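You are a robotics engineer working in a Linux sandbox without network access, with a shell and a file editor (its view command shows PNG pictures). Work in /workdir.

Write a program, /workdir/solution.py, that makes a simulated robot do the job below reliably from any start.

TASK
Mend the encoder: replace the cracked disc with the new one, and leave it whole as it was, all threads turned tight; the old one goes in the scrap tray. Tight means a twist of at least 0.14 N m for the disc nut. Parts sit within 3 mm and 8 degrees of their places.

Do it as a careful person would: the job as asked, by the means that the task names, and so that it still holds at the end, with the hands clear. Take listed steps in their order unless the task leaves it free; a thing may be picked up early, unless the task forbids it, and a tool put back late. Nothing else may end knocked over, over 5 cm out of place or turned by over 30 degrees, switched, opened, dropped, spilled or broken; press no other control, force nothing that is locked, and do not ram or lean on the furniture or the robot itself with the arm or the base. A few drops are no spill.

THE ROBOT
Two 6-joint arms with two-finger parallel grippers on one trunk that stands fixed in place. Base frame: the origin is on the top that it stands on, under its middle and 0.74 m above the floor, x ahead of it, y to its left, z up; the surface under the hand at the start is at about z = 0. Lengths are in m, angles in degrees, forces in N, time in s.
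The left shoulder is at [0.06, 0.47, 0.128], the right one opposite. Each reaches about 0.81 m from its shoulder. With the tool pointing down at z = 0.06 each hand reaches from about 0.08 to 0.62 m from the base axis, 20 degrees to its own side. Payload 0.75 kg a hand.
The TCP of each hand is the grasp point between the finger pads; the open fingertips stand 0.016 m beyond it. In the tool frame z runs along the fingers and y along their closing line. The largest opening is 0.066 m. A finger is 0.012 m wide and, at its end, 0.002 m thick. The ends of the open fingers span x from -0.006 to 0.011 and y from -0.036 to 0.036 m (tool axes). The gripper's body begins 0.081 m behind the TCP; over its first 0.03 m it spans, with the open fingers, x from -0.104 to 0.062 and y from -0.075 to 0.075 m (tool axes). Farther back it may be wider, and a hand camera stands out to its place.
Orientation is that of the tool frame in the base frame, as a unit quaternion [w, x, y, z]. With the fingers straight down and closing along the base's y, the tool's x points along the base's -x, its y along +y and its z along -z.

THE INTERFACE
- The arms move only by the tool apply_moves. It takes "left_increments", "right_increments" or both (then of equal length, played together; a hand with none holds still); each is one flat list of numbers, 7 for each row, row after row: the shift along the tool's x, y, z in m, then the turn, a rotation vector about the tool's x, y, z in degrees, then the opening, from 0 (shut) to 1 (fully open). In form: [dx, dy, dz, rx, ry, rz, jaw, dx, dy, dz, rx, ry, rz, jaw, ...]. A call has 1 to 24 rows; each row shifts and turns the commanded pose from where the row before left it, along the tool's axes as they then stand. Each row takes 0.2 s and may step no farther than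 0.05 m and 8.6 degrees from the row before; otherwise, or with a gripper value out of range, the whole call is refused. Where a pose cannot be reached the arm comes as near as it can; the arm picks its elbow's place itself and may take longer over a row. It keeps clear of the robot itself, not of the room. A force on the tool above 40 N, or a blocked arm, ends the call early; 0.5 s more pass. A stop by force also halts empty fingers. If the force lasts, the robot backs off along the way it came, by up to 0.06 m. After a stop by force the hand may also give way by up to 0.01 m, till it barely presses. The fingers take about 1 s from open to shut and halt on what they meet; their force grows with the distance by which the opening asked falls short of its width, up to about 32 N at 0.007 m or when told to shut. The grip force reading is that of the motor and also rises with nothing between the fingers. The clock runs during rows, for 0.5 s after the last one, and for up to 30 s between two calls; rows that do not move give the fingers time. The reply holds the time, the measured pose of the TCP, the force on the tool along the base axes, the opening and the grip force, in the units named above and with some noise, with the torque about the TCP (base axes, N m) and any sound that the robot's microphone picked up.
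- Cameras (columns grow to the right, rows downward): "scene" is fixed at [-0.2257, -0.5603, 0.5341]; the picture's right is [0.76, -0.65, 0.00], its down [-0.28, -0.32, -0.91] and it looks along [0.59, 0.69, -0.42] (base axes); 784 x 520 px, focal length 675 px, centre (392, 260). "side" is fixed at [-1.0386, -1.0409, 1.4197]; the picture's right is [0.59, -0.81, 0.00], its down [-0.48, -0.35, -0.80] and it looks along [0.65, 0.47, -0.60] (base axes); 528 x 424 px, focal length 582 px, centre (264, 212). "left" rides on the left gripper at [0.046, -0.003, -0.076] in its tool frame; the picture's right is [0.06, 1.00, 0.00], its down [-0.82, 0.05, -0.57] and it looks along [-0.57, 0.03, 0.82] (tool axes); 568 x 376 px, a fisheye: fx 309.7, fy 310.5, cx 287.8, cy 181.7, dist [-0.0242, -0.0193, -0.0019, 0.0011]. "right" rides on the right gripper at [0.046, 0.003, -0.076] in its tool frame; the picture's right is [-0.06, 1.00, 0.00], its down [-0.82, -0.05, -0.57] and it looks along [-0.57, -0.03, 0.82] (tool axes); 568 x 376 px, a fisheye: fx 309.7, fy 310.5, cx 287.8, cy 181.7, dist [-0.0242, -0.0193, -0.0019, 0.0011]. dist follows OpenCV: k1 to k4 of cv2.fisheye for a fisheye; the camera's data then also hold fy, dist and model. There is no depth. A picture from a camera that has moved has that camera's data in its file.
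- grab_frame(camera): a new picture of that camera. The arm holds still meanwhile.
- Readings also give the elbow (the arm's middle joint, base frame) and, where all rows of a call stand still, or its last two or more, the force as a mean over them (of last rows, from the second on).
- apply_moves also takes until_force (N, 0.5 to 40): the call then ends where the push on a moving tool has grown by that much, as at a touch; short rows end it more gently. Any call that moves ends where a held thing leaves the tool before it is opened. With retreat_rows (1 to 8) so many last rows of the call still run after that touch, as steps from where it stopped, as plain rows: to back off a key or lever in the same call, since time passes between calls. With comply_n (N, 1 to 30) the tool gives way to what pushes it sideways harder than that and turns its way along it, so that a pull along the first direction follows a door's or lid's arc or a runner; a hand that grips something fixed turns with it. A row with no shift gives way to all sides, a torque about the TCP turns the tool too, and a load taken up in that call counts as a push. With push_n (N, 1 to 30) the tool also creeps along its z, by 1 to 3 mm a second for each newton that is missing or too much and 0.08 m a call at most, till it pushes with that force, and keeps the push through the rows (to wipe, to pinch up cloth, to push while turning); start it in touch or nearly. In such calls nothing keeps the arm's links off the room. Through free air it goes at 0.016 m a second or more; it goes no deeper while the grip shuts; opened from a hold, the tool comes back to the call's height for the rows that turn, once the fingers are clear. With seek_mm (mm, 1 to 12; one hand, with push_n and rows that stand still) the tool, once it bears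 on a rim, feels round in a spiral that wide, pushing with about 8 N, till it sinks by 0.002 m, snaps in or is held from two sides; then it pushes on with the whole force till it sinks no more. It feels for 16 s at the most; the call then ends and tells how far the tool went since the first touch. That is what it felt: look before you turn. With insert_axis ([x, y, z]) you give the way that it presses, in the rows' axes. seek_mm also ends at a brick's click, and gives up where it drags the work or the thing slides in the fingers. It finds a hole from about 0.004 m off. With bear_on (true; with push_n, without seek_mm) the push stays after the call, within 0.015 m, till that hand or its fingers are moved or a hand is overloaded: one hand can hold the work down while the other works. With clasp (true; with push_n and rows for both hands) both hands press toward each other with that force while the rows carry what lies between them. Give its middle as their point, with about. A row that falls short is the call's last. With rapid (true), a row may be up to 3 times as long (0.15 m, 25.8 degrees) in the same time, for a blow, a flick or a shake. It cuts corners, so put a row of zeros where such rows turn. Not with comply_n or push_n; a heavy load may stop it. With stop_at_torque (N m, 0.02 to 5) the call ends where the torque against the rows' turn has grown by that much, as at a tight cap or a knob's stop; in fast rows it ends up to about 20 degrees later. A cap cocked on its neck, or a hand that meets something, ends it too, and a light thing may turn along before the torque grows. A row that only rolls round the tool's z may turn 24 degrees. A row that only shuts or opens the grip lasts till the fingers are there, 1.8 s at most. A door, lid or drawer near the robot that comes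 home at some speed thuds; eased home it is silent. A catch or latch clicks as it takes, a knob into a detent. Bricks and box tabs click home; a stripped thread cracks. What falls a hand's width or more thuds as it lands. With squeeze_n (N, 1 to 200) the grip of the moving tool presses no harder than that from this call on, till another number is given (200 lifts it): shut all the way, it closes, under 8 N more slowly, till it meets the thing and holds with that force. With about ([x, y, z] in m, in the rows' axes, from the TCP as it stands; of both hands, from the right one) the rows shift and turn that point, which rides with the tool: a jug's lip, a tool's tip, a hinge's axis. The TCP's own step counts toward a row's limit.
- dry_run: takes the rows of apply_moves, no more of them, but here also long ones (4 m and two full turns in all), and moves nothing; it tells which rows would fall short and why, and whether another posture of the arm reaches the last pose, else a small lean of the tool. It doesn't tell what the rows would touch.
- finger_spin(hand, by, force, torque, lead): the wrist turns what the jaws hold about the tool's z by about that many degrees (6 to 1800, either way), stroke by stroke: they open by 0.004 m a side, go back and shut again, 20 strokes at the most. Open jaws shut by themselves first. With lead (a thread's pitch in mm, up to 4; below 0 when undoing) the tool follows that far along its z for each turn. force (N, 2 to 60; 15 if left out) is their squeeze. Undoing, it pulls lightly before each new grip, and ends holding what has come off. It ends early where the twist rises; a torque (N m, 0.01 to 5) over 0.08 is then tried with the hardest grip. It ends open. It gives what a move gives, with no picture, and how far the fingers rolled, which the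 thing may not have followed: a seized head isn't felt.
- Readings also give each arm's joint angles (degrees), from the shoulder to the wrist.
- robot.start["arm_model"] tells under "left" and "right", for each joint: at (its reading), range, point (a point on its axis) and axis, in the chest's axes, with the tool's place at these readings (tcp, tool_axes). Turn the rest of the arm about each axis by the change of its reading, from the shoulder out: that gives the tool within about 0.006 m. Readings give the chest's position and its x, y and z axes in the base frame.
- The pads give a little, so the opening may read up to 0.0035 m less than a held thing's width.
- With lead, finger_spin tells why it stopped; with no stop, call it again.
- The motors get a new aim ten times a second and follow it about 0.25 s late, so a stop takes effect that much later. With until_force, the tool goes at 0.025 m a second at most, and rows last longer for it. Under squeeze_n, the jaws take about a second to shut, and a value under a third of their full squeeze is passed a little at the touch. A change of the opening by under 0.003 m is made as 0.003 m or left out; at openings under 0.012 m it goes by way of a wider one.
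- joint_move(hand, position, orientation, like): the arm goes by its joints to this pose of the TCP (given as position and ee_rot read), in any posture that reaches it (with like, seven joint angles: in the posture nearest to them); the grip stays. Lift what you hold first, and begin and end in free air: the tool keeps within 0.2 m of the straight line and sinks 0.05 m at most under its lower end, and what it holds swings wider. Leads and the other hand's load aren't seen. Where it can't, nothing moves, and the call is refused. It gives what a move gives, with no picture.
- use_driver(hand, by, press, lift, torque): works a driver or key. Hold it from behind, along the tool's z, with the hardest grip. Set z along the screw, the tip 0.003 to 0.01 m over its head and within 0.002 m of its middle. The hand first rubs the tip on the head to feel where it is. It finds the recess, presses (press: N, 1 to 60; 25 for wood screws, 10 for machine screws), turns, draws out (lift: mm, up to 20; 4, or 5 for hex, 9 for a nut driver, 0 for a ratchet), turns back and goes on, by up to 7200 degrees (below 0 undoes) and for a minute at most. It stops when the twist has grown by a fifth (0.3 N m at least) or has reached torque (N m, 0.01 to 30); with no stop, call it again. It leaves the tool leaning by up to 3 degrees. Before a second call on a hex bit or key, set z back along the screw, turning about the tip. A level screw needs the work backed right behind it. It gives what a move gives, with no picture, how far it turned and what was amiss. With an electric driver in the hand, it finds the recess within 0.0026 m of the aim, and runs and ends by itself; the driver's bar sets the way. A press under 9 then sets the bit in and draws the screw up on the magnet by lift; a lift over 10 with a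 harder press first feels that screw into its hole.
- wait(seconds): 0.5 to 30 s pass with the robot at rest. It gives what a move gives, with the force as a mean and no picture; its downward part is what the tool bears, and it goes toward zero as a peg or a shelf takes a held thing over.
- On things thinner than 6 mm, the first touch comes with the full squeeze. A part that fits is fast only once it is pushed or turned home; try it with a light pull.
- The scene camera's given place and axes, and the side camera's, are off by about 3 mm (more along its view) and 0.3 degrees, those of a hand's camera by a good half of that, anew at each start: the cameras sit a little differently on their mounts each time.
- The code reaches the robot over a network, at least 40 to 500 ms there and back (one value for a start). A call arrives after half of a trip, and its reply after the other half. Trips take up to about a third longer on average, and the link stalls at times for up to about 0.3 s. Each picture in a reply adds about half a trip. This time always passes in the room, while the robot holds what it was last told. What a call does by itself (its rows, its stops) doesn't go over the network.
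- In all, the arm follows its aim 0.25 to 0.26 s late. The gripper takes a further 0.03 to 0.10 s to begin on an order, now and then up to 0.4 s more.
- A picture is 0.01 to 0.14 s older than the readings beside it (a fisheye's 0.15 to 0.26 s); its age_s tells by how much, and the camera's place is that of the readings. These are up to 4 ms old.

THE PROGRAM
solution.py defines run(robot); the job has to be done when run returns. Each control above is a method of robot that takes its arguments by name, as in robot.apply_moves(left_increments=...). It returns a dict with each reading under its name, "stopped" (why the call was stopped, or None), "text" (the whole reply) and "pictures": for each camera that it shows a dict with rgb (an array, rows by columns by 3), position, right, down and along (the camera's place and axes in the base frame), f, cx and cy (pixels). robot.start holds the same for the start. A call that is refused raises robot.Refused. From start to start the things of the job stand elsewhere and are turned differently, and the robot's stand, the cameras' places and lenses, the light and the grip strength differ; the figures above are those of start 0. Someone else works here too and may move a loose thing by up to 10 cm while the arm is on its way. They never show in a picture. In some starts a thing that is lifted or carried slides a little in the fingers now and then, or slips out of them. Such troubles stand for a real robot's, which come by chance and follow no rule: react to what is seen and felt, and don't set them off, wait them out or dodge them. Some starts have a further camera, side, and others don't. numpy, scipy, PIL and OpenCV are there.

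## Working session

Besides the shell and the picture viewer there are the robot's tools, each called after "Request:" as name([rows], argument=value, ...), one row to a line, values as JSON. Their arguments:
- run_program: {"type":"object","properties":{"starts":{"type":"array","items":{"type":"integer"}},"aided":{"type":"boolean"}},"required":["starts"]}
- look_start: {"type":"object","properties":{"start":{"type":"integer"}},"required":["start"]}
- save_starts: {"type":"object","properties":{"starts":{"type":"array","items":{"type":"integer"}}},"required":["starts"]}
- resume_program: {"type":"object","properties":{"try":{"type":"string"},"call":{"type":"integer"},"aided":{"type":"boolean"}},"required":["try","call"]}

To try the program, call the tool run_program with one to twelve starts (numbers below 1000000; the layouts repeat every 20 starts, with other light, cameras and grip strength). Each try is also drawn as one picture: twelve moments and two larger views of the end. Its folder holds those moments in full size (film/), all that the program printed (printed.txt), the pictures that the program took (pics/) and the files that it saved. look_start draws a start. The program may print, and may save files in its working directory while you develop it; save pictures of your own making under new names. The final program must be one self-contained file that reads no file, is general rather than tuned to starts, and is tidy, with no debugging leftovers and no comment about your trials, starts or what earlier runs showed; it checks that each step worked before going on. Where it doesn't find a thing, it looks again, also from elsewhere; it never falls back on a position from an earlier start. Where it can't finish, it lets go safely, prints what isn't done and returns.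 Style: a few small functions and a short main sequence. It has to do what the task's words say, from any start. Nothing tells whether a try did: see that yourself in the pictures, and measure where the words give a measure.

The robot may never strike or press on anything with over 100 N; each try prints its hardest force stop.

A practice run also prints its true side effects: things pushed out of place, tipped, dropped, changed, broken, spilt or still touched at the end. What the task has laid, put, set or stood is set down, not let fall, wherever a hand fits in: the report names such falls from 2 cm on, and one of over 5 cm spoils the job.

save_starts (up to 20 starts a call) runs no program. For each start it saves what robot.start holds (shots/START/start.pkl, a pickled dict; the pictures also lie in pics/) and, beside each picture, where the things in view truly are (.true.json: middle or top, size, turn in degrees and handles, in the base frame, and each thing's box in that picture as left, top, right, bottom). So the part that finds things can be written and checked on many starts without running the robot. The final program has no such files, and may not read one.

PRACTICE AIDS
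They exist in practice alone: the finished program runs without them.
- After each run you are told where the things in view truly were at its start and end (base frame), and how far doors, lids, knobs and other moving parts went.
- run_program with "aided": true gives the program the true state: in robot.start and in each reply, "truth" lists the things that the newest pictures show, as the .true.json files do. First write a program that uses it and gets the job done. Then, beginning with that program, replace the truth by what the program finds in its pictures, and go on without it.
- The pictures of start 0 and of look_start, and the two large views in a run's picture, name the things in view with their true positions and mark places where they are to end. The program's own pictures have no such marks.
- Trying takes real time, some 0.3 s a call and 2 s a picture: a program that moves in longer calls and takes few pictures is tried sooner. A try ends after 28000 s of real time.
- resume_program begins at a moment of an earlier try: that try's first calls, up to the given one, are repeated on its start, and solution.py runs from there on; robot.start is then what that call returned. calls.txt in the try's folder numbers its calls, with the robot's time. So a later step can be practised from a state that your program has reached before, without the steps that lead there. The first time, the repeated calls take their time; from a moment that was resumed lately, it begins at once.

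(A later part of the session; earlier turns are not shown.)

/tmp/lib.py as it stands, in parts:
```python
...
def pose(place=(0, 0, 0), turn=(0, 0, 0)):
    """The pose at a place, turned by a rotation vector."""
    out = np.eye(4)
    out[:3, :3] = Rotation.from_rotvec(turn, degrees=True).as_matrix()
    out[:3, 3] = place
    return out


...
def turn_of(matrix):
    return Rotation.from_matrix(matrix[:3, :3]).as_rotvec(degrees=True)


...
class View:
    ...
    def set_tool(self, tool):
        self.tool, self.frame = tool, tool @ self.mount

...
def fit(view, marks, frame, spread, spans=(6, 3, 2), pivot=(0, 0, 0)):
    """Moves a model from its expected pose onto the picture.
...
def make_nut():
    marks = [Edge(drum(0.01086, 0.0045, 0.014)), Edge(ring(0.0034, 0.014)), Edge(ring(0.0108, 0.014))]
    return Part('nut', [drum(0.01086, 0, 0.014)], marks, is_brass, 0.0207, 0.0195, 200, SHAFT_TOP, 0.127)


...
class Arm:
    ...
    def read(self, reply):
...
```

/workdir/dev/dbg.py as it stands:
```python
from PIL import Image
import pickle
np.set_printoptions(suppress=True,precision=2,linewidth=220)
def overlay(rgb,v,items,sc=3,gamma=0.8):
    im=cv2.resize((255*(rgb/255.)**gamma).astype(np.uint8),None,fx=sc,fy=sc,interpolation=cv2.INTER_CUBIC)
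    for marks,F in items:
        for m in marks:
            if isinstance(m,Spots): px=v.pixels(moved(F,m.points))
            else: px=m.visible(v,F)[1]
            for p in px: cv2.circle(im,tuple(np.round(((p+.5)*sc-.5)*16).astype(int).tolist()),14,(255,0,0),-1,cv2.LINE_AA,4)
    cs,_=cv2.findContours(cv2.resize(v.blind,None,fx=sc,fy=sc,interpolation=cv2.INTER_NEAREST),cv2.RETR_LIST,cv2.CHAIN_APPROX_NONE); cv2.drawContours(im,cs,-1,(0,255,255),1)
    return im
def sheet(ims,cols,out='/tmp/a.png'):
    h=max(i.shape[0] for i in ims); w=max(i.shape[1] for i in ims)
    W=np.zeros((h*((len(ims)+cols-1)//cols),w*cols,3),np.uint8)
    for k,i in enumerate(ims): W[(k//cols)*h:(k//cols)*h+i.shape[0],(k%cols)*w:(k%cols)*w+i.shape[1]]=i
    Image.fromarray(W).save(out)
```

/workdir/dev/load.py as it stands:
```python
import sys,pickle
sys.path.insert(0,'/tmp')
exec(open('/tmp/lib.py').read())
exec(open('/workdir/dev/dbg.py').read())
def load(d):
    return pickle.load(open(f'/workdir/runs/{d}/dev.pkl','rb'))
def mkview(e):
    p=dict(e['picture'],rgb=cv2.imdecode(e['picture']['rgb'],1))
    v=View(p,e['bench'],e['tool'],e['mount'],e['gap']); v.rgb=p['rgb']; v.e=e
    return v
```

```bash
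cd /workdir; cat > dev/held.py <<'EOF'
import pickle, sys, numpy as np
from scipy.spatial.transform import Rotation as R
# held.py RUN a b : truth of held part against the tool
D=pickle.load(open(f'/workdir/runs/{sys.argv[1]}/dev.pkl','rb')); a,b=int(sys.argv[2]),int(sys.argv[3]); first=D.get('first',0)
for k,(n,kw,r) in enumerate(D['calls'],1):
    if a<=k+first<=b and n!='grab_frame':
        h='left' if 'left_increments' in kw else 'right'
        st=D['states'][k-1]['arms'][h]; name=sys.argv[4] if len(sys.argv)>4 else st['held'] or '#'
        t=[t for t in r.get('truth',[]) if name in t['name'] and 'centre' in t and (name!='nut' or 'nut' in t['name'])]
        w,x,y,z=r[h+'_ee_rot']; M=R.from_quat([x,y,z,w]).as_matrix()
        print(k+first,r['clock'],h[0],r[h+'_position'],'yaw',round(np.degrees(np.arctan2(-M[0,1],M[1,1])),1),'gap',r[h+'_finger_gap'],r[h+'_grasp_force'],'F',r[h+'_wrist_force'],t and (t[0]['centre'],t[0]['yaw'],t[0]['tilt'],np.round((np.array(t[0]['centre'])-r[h+'_position'])*1000)),r.get('heard') or '',r['stopped'] or '')
EOF
python3 dev/held.py 026_start10 177 200 nut; python3 - <<'EOF'
exec(open('/workdir/dev/load.py').read())
D=load('026_start10'); p=make_nut()
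for n,name,F,tool in D['notes']:
    if name=='nut' and n>=34:
        v=mkview(D['views'][n]); v.set_tool(tool)
        for sp in ([.003,.001,.003,0,2,0],[.003,.001,.003,0,6,0],[.003,.002,.003,6,6,0]):
            f,ag=fit(v,p.marks,pose((.002,0,-.004))@F,sp,(4,3,2,2),(0,0,.007)); print(n,f[:3,3]*1000,turn_of(f),np.array(ag))
EOF
```

```text
177 338.1 l [0.1489, 0.122, 0.0399] yaw 76.8 gap 0.0365 0.2 F [-0.2, -2.0, 3.9] ([0.146, 0.123, 0.007], 107.0, 0, array([ -3.,   1., -33.]))  
179 340.9 l [0.1478, 0.1229, 0.0164] yaw 76.3 gap 0.0365 0.0 F [0.1, -1.1, 3.9] ([0.146, 0.123, 0.007], 107.0, 0, array([-2.,  0., -9.]))  
180 342.4 l [0.1476, 0.1235, 0.0156] yaw 76.2 gap 0.0209 30.9 F [-0.1, 0.5, 7.2] ([0.146, 0.123, 0.007], 107.0, 0, array([-2., -1., -9.]))  
181 344.8 l [0.1474, 0.1245, 0.0443] yaw 76.2 gap 0.0209 31.4 F [-0.5, 1.0, -5.1] ([0.145, 0.124, 0.025], 108.0, 3, array([ -2.,  -1., -19.]))  
182 347.1 l [0.1483, 0.126, 0.2016] yaw 77.5 gap 0.0209 31.6 F [0.9, -1.1, -5.1] ([0.144, 0.126, 0.182], 108.0, 3, array([ -4.,   0., -20.]))  
183 350.8 l [0.2785, 0.0798, 0.1978] yaw 2.9 gap 0.0209 31.2 F [-4.7, 9.0, -4.2] ([0.274, 0.081, 0.179], 33.0, 3, array([ -5.,   1., -19.]))  
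184 353.0 l [0.279, 0.0787, 0.1744] yaw 2.9 gap 0.0209 31.4 F [1.9, -3.5, 3.8] ([0.274, 0.08, 0.155], 33.0, 4, array([ -5.,   1., -19.]))  
189 357.1 l [0.2773, 0.0798, 0.1927] yaw 2.9 gap 0.0209 31.2 F [-2.2, 4.9, -4.2] ([0.272, 0.081, 0.173], 33.0, 3, array([ -5.,   1., -20.]))  
190 359.8 l [0.2201, 0.2055, 0.2785] yaw 3.4 gap 0.0206 31.4 F [3.8, -6.8, 3.8] ([0.215, 0.206, 0.258], 35.0, 2, array([ -5.,   1., -21.]))  
192 363.1 l [0.2073, 0.205, 0.2059] yaw 32.8 gap 0.0206 31.1 F [1.4, -5.0, 2.4] ([0.202, 0.205, 0.186], 65.0, 1, array([ -5.,   0., -20.]))  
193 365.9 l [0.2049, 0.2001, 0.0345] yaw 31.3 gap 0.0206 31.0 F [0.3, -0.6, 4.1] ([0.201, 0.2, 0.014], 65.0, 1, array([ -4.,  -0., -21.]))  
194 367.8 l [0.2048, 0.2, 0.0284] yaw 31.2 gap 0.0206 30.7 F [0.6, -0.7, 3.6] ([0.201, 0.2, 0.008], 65.0, 1, array([ -4.,   0., -20.]))  
195 369.7 l [0.205, 0.1993, 0.027] yaw 31.2 gap 0.0206 31.0 F [0.5, -2.3, 10.0] ([0.202, 0.199, 0.007], 65.0, 1, array([ -3.,  -0., -20.]))  
196 371.6 l [0.2048, 0.1998, 0.027] yaw 31.2 gap 0.0206 31.1 F [1.9, -1.6, 5.7] ([0.201, 0.2, 0.007], 65.0, 1, array([ -4.,   0., -20.]))  
197 373.4 l [0.2048, 0.1998, 0.027] yaw 31.2 gap 0.0206 31.1 F [-0.2, 1.3, 4.9] ([0.201, 0.2, 0.007], 65.0, 1, array([ -4.,   0., -20.]))  
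198 375.4 l [0.2048, 0.1998, 0.027] yaw 31.2 gap 0.0206 30.9 F [-0.5, 0.4, 5.0] ([0.201, 0.2, 0.007], 65.0, 1, array([ -4.,   0., -20.]))  
199 376.8 l [0.2049, 0.2, 0.0271] yaw 31.2 gap 0.0206 30.9 F [-0.8, 1.1, 4.3] ([0.201, 0.2, 0.007], 65.0, 1, array([ -4.,   0., -20.]))  
200 378.9 l [0.2049, 0.1999, 0.0271] yaw 31.1 gap 0.0365 0.0 F [-1.6, 2.0, -0.4] ([0.201, 0.2, 0.007], 65.0, 0, array([ -4.,   0., -20.]))  
34 [276.27  90.97 148.11] [-0.34 -0.13  0.08] [0.92 1.   0.86]
34 [276.29  90.97 148.09] [-0.34 -0.21  0.08] [0.92 1.   0.86]
34 [276.24  90.48 148.19] [-2.85 -0.11  0.08] [0.93 1.   0.89]
35 [276.16  91.11 147.76] [-0.34 -0.04  0.08] [0.93 1.   0.89]
35 [276.16  91.11 147.76] [-0.34 -0.04  0.08] [0.93 1.   0.89]
35 [276.13  90.6  147.85] [-2.93 -0.05  0.08] [0.96 1.   0.89]
36 [276.1   91.16 147.57] [-0.33 -0.1   0.06] [0.9  1.   0.88]
36 [276.11  91.16 147.56] [-0.33 -0.15  0.06] [0.9  1.   0.88]
36 [276.06  90.66 147.68] [-2.91 -0.12  0.06] [0.94 0.95 0.92]
37 [276.02  91.19 147.44] [-0.29 -0.06  0.09] [0.94 1.   0.88]
37 [276.03  91.19 147.43] [-0.29 -0.1   0.09] [0.94 1.   0.88]
37 [275.99  90.69 147.53] [-2.83 -0.08  0.09] [0.97 1.   0.94]
```

```bash
cd /workdir; ls; ls dev; cat dev/build.sh; wc -l dev/p*.py
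```

```text
__pycache__
dev
pics
runs
shots
solution.py
start0
_resume.py
ba0.py
base.py
build.sh
calls.py
crops.py
db.py
db2.py
dbg.py
devwrap.py
e1.py
e10.py
e11.py
e12.py
e13.py
e14.py
e15.py
e16.py
e17.py
e18.py
e19.py
e2.py
e20.py
e3.py
e4.py
e5.py
e6.py
e7.py
e8.py
e9.py
ftest.py
held.py
jt.py
kin.py
load.py
maps.py
maps2.py
mkresume.py
mont.py
mtest.py
notes.py
p1_geom.py
p2_view.py
p3_models.py
p4_arm.py
p5_bench.py
p6_job.py
partcal.py
plot.py
servocal.py
stest.py
tipcal.py
tips0.py
tq.py
vis.py
#!/bin/bash
# build.sh [experiment file] : practice build with the logging wrapper
cd /workdir/dev
parts="p1_geom.py p2_view.py p3_models.py p4_arm.py"
for f in p5_bench.py p6_job.py; do [ -f $f ] && parts="$parts $f"; done
cat $parts > /tmp/lib.py
if [ "$1" = final ]; then cat $parts > ../solution.py; else cat $parts $1 devwrap.py > ../solution.py; fi
python3 -m py_compile ../solution.py && wc -l ../solution.py
   62 dev/p1_geom.py
  222 dev/p2_view.py
   91 dev/p3_models.py
  275 dev/p4_arm.py
  273 dev/p5_bench.py
  319 dev/p6_job.py
   35 dev/partcal.py
   15 dev/plot.py
 1292 total
```

```bash
cd /workdir; cat dev/p1_geom.py dev/p2_view.py dev/p3_models.py
```

```text
"""Replaces the cracked disc of a servo encoder.

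The arms are soft and read their pose some degrees wrong, so each precise step is measured with the
hand camera against a model of the servo. Lengths are in m and angles in degrees. A pose is a 4 x 4
matrix, and the origin of a part is the middle of its underside.
"""
from itertools import chain

import cv2
import numpy as np
from scipy.ndimage import map_coordinates
from scipy.spatial.transform import Rotation


class Trouble(Exception):
    """A step can't be done."""


class Mishap(Trouble):
    """A step went wrong and may be tried again."""


# ---------------------------------------------------------------- geometry

def pose(place=(0, 0, 0), turn=(0, 0, 0)):
    """The pose at a place, turned by a rotation vector."""
    out = np.eye(4)
    out[:3, :3] = Rotation.from_rotvec(turn, degrees=True).as_matrix()
    out[:3, 3] = place
    return out


def moved(frame, points):
    return np.asarray(points, float) @ frame[:3, :3].T + frame[:3, 3]


def turn_of(matrix):
    return Rotation.from_matrix(matrix[:3, :3]).as_rotvec(degrees=True)


def tilt_of(frame):
    """The angle between a frame's z and straight up."""
    return np.degrees(np.arccos(np.clip(frame[2, 2], -1, 1)))


def yaw_of(tool):
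    return np.degrees(np.arctan2(-tool[0, 1], tool[1, 1]))


def ring(radius, z, count=48):
    angles = np.linspace(0, 2 * np.pi, count, endpoint=False)
    return np.c_[radius * np.cos(angles), radius * np.sin(angles), np.full(count, z)]


def drum(radius, low, high, bevel=0.0):
    return np.vstack([ring(radius, low), ring(radius, high - bevel), ring(radius - bevel, high)])


def block(half_x, half_y, low, high, corner=0.0, bevel=0.0):
    round_ = drum(corner + 1e-6, low, high, bevel)
    return round_ + np.sign(round_ + [1e-9, 1e-9, 0]) * [half_x - corner, half_y - corner, 0]


# ---------------------------------------------------------------- pictures

CELL = 0.002
MAP = np.dstack([*np.meshgrid(np.arange(-0.12, 0.56, CELL), np.arange(-0.56, 0.56, CELL), indexing='ij')])
MAP = np.dstack([MAP, np.zeros(MAP.shape[:2])])
FINGER = np.array([[0.0085, 0, 0.016], [-0.002, 0, 0.016], [0.0085, 0.0025, 0.016], [-0.016, 0, -0.055],
                   [0.0145, 0.03, -0.015], [0.024, 0.05, -0.045], [-0.016, 0.05, -0.06], [0.026, 0, -0.045]])


def colours_of(rgb):
    """Brightness, blue against yellow, and red against green."""
    r, g, b = np.moveaxis(rgb, -1, 0)
    return np.stack([(r + g + b) / 3, b - (r + g) / 2, r - g], axis=-1)


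def bench_colour(pictures):
    """The commonest bright colour at the top of some pictures, where they show the bench."""
    pixels = np.vstack([cv2.blur(p['rgb'].astype(np.float32), (3, 3))[:100, 60:-60].reshape(-1, 3) for p in pictures])
    pixels = pixels[pixels.sum(axis=1) > np.percentile(pixels.sum(axis=1), 35)]
    colour = np.median(pixels, axis=0)
    for width in (0.08, 0.04, 0.04):
        light, blue, red = colours_of(pixels / colour).T
        colour = np.median(pixels[np.hypot(blue, red) < width * light], axis=0)
    return colour


def camera_pose(picture):
    out = pose(picture['position'])
    out[:3, :3] = Rotation.from_matrix(np.c_[picture['right'], picture['down'], picture['along']]).as_matrix()
    return out


class View:
    """A hand camera's picture, with its colours taken relative to the bench's."""

    def __init__(self, picture, bench, tool, mount, gap):
        rgb = cv2.GaussianBlur(picture['rgb'].astype(np.float32), (0, 0), 0.7)
        relative = rgb / np.float32(bench)
        clipped = np.clip((rgb - 240) / 10, 0, 1)
        self.colours = colours_of(relative + clipped * (relative.max(axis=2, keepdims=True) - relative))
        self.focal = np.array([picture['f'], picture['fy']])
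        self.centre = np.array([picture['cx'], picture['cy']]) - 0.5
        self.dist = np.r_[np.asarray(picture['dist'])[::-1], 1.0]
        self.mount, self.gap = mount, gap
        self.set_tool(tool)
        self.blind = cv2.dilate((picture['rgb'].max(axis=2) < 6).astype(np.uint8), np.ones((7, 7)))
        self.fingers = self.masked([moved(tool, (FINGER + [0, gap / 2, 0]) * [1, side, 1]) for side in (1, -1)])

    def hide(self, bodies):
        self.blind = self.masked(bodies, 5)

    def set_tool(self, tool):
        self.tool, self.frame = tool, tool @ self.mount

    def pixels(self, points):
        x = (points - self.frame[:3, 3]) @ self.frame[:3, :3]
        off = np.hypot(x[..., 0], x[..., 1]) + 1e-12
        angle = np.minimum(np.arctan2(off, x[..., 2]), 1.4)
        return x[..., :2] * (angle * np.polyval(self.dist, angle ** 2) / off)[..., None] * self.focal + self.centre

    def on_level(self, pixel, z):
        """Where a pixel's ray meets the level z."""
        flat = (np.asarray(pixel) - self.centre) / self.focal
        angle = off = np.linalg.norm(flat) + 1e-12
        for _ in range(10):
            angle = off / np.polyval(self.dist, angle ** 2)
        ray = self.frame[:3, :3] @ np.r_[flat * np.sin(angle) / off, np.cos(angle)]
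        return self.frame[:3, 3] + ray * (z - self.frame[2, 3]) / min(ray[2], -1e-3)

    def sample(self, image, pixels):
        return map_coordinates(image, [pixels[..., 1], pixels[..., 0]], order=1, mode='nearest')

    def shows(self, points, pixels, behind=(), margin=3):
        """Which points are in the picture, and hidden neither by the fingers nor by these bodies."""
        height, width = self.blind.shape
        u, v = np.round(pixels[..., 0]).astype(int), np.round(pixels[..., 1]).astype(int)
        inside = (u > 2) & (u < width - 3) & (v > 2) & (v < height - 3)
        u, v = u.clip(0, width - 1), v.clip(0, height - 1)
        between = np.abs((points - self.tool[:3, 3]) @ self.tool[:3, 1]) < self.gap / 2 + 0.001
        return inside & (self.masked(behind, margin)[v, u] == 0) & (between | (self.fingers[v, u] == 0))

    def outline(self, body):
        """Points along the outline of a convex body, a few pixels apart."""
        rays = body - self.frame[:3, 3]
        ahead = rays.mean(axis=0) / np.linalg.norm(rays.mean(axis=0))
        side = np.cross(ahead, self.frame[:3, 1])
        flat = np.c_[rays @ side, rays @ np.cross(ahead, side)] / np.maximum(rays @ ahead, 1e-3)[:, None]
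        corners = body[cv2.convexHull(flat.astype(np.float32), returnPoints=False)[:, 0]]
        return self.trace(np.vstack([corners, corners[:1]]))

    def trace(self, line):
        run = np.r_[0, np.cumsum(np.linalg.norm(np.diff(self.pixels(line), axis=0), axis=1))]
        steps = np.linspace(0, run[-1], max(12, int(run[-1] / 3)), endpoint=False)
        return np.stack([np.interp(steps, run, line[:, k]) for k in range(3)], axis=1)

    def from_above(self, z, behind=()):
        """Brightness and the two tints on the MAP's cells at the level z, and which cells are in sight."""
        points = MAP + [0, 0, z]
        pixels = self.pixels(points).astype(np.float32)
        light, blue, red = np.moveaxis(cv2.remap(cv2.blur(self.colours, (2, 2)), pixels, None, cv2.INTER_LINEAR), -1, 0)
        steep = np.linalg.norm(points - self.frame[:3, 3], axis=-1) < 1.7 * (self.frame[2, 3] - z)
        return light, blue / (light + 0.03), red / (light + 0.03), steep & self.shows(points, pixels, behind, 6)

    def masked(self, bodies, margin=3):
        """The blind mask with what these convex bodies hide added to it."""
        mask = self.blind.copy()
        for body in bodies:
            polygon = [np.round(self.pixels(self.outline(body))).astype(np.int32)]
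            cv2.fillPoly(mask, polygon, 1)
            cv2.polylines(mask, polygon, True, 1, 2 * margin)
        return mask


class Edge:
    """The outline of a convex body, or an open line, with a colour that is higher inside.

    The colour is given by weights on the three of colours_of; without one, any change counts.
    """

    def __init__(self, body, colour=None, step=0.05, behind=(), noise=2.0, closed=True):
        self.body, self.colour, self.step = np.asarray(body, float), colour, step
        self.behind, self.noise, self.closed = behind, noise, closed

    def visible(self, view, frame):
        """The points that are in sight, their pixels and their inward normals."""
        body = moved(frame, self.body)
        points = view.outline(body) if self.closed else view.trace(body)
        pixels = view.pixels(points)
        along = np.gradient(pixels, axis=0)
        normals = along[:, ::-1] * [-1, 1] / (np.linalg.norm(along, axis=1, keepdims=True) + 1e-9)
        normals *= np.sign(np.sum(normals * (pixels.mean(axis=0) - pixels)))
        keep = view.shows(points, pixels, [moved(frame, b) for b in self.behind])
        return points[keep], pixels[keep], normals[keep]

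    def rise(self, view, pixels, normals, reach):
        """How much the colour rises across the pixels, in steps of the brightness round them."""
        change = np.stack([view.sample(view.colours[..., k], pixels + reach * normals)
                           - view.sample(view.colours[..., k], pixels - reach * normals) for k in range(3)], axis=-1)
        step = self.step * (0.1 + view.sample(view.colours[..., 0], pixels).mean(axis=-1, keepdims=True))
        if self.colour is None:
            return np.linalg.norm(change * [1, 2, 2], axis=-1) / step
        return change @ np.asarray(self.colour, float) / step

    def match(self, view, frame, span):
        """The points in sight, where the picture has them, along which normals, and whether it has."""
        points, pixels, normals = self.visible(view, frame)
        offsets = np.arange(-span - 0.5, span + 0.6, 0.5)
        rise = self.rise(view, pixels[:, None] + offsets[:, None] * normals[:, None], normals[:, None], 1.0)
        peaks = (rise[:, 1:-1] >= rise[:, :-2]) & (rise[:, 1:-1] > rise[:, 2:])
        merit = np.where(peaks, rise[:, 1:-1], 0) * np.exp(-0.5 * (offsets[1:-1] / span) ** 2)
        best, rows = merit.argmax(axis=1) + 1, np.arange(len(points))
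        before, peak, after = rise[rows, best - 1], rise[rows, best], rise[rows, best + 1]
        shift = offsets[best] + 0.25 * np.clip((before - after) / (before - 2 * peak + after - 1e-9), -1, 1)
        return points, pixels + shift[:, None] * normals, normals, peaks[rows, best - 1] & (peak > 1)


class Spots:
    """Small dark spots."""

    def __init__(self, points, behind, noise=0.35):
        self.points, self.behind, self.noise = np.asarray(points, float), behind, noise

    def match(self, view, frame, span):
        points = moved(frame, self.points)
        points = points[view.shows(points, view.pixels(points), [moved(frame, b) for b in self.behind], 6)]
        light = np.log(view.colours[..., 0] + 0.05)
        dark = cv2.GaussianBlur(light, (0, 0), 2.4) - cv2.GaussianBlur(light, (0, 0), 1.2)
        steps = np.arange(-span - 1, span + 1.1, 0.25)
        grid = np.stack(np.meshgrid(steps, steps), axis=-1).reshape(-1, 2)
        around = view.pixels(points)[:, None] + grid
        depth = view.sample(dark, around)
        weights = np.maximum(depth - 0.7 * depth.max(axis=1, keepdims=True), 0) + 1e-12
        found = np.sum(around * weights[..., None], axis=1) / weights.sum(axis=1, keepdims=True)
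        seen = (depth.max(axis=1) > 0.02) & (np.abs(grid[depth.argmax(axis=1)]).max(axis=1) < span + 0.8)
        return (np.repeat(points, 2, axis=0), np.repeat(found, 2, axis=0),
                np.tile(np.eye(2), (len(points), 1)), np.repeat(seen, 2))


def about(pivot, change):
    """A small motion: a shift, and a turn about the pivot."""
    return pose(pivot + change[:3], change[3:]) @ pose(-pivot)


def fit(view, marks, frame, spread, spans=(6, 3, 2), pivot=(0, 0, 0)):
    """Moves a model from its expected pose onto the picture.

    spread says by how much each of the six coordinates may be off. Gives the pose and, for each
    mark, the share of its visible points that agree with the picture.
    """
    pivot, spread, change = moved(frame, pivot), np.asarray(spread, float), np.zeros(6)
    for span in spans:
        found = [mark.match(view, about(pivot, change * spread) @ frame, span) for mark in marks]
        points, targets, normals, seen = (np.concatenate(column) for column in zip(*found))
        points = moved(np.linalg.inv(about(pivot, change * spread)), points)
        noise = np.concatenate([np.full(len(f[0]), mark.noise) for mark, f in zip(marks, found)])

        def misses(c):
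            return np.sum((view.pixels(moved(about(pivot, c * spread), points)) - targets) * normals, axis=1)

        for _ in range(4):
            miss = misses(change)
            slopes = np.stack([(misses(change + 1e-3 * unit) - miss) / 1e-3 for unit in np.eye(6)], axis=1)
            weights = seen / noise ** 2 / (1 + (miss / (0.4 * span)) ** 2)
            change -= np.linalg.solve(slopes.T * weights @ slopes + np.eye(6), slopes.T @ (weights * miss) + change)
    agree = np.split(seen & (np.abs(misses(change)) < 1.2), np.cumsum([len(f[0]) for f in found])[:-1])
    return about(pivot, change * spread) @ frame, [a.mean() if len(a) else 0.0 for a in agree]


def search(view, marks, frame, motions, reach=2.0):
    """The pose, out of the expected one moved by each motion, whose edges suit the picture best."""
    score = np.zeros(len(motions))
    for mark in marks:
        points, pixels, normals = mark.visible(view, frame)
        if len(points) > 5:
            keep = slice(None, None, 1 + len(points) // 40)
            points = np.einsum('mij,nj->mni', motions[:, :3, :3], points[keep]) + motions[:, None, :3, 3]
            pixels = view.pixels(points)
            rise = np.clip(mark.rise(view, pixels, normals[keep], reach), 0, 3)
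            score += np.mean(rise * view.shows(points, pixels), axis=1)
    return motions[score.argmax()] @ frame, score.max()


# ---------------------------------------------------------------- the servo and its parts

FINGERTIP = np.array([[0.0093, 0.012, 0.004], [0.0082, 0.002, 0.016], [0.0082, 0, 0.016],
                      [-0.0017, 0, 0.016], [-0.0038, 0, 0.004]])
MOTOR = block(0.028, 0.028, 0.0402, 0.1, 0.003, 0.0025)
PLATE = block(0.0446, 0.0596, 0, 0.006)
SCREWS = [(x, y, 0.0073) for x in (-0.0361, 0.0361) for y in (-0.0512, 0.0512)]
SHAFT_TOP = 0.135
PITCH = 0.001
TIGHT = 0.14


def within(value, low, high, soft=0.06):
    return np.clip(np.minimum(value - low, high - value) / soft + 0.5, 0, 1)


def is_red(light, blue, red):
    return within(red, 0.4, 9)


def is_green(light, blue, red):
    return within(red, -9, -0.2) * within(blue, -9, 0.25)


def is_bench(light, blue, red):
    return within(blue, -0.07, 0.05, 0.03) * within(red, -0.06, 0.06, 0.03) * within(light, 0.42, 9)


def is_ground(*tints):
    return np.minimum(is_bench(*tints) + is_red(*tints) + is_green(*tints), 1)


def is_blue(light, blue, red):
    return within(blue, 0.3, 9)


def is_brass(light, blue, red):
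    return within(blue, -9, -0.4) * within(red, -0.05, 0.4)


def is_copper(light, blue, red):
    return within(blue, -0.42, -0.1) * within(red, 0.1, 0.4)


def is_steel(light, blue, red):
    grain = cv2.blur(np.abs(light - cv2.blur(light, (5, 5))), (3, 3)) / (light + 0.1)
    return np.maximum(within(blue, 0.04, 9, 0.04), within(grain, 0.04, 9, 0.04)) * within(red, -0.18, 0.1) * within(blue, -0.1, 0.3)


class Part:
    """A round part of the encoder, and where it was last known to be.

    width is the fingers' gap on it and grip the TCP's height over its underside. Its underside
    meets the servo at the height mouth, and is home at the height seat.
    """

    def __init__(self, name, bodies, marks, tint, width, grip, squeeze, mouth, seat, fitted=True):
        self.name, self.bodies, self.marks, self.tint = name, bodies, marks, tint
        self.radius, self.height = np.vstack(bodies).max(axis=0)[1:]
        self.width, self.grip, self.squeeze, self.mouth, self.seat = width, grip, squeeze, mouth, seat
        self.fitted, self.level = fitted, seat
        self.place, self.lost = None, not fitted


def make_cover():
    body = drum(0.02745, 0, 0.046, 0.0003)
    return Part('cover', [body], [Edge(body, (0, 1, -1), 0.1)], is_blue, 0.054, 0.036, 20, 0.108, 0.1)


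def make_nut():
    marks = [Edge(drum(0.01086, 0.0045, 0.014)), Edge(ring(0.0034, 0.014)), Edge(ring(0.0108, 0.014))]
    return Part('nut', [drum(0.01086, 0, 0.014)], marks, is_brass, 0.0207, 0.0195, 200, SHAFT_TOP, 0.127)


def make_disc(name, tint, fitted):
    plate, hub = drum(0.02125, 0, 0.0012), drum(0.009, 0.0012, 0.014)
    marks = [Edge(plate, None, 0.06, [hub]), Edge(ring(0.00462, 0.014), None, 0.06),
             Edge(ring(0.0091, 0.0137), None, 0.04), Edge(ring(0.014, 0.0012), (1, 0, 0), 0.04, [hub], 4.0)]
    return Part(name, [plate, hub], marks, tint, 0.017, 0.021, 25, SHAFT_TOP, 0.113, fitted)


def servo_marks(cover_on):
    if cover_on:
        top = [drum(0.02745, 0.1, 0.146, 0.0003)]
    else:
        top = [drum(0.022, 0.105, 0.116), drum(0.012, 0.116, 0.149)]
    marks = [Edge(MOTOR, (-1, 0, 0), 0.1, top), Edge(PLATE, (0, 1, 0), 0.02, [MOTOR] + top, 3.0),
             Spots(SCREWS, [MOTOR] + top)]
    return marks + [Edge(top[0], (0, 1, -1), 0.1)] * cover_on
```

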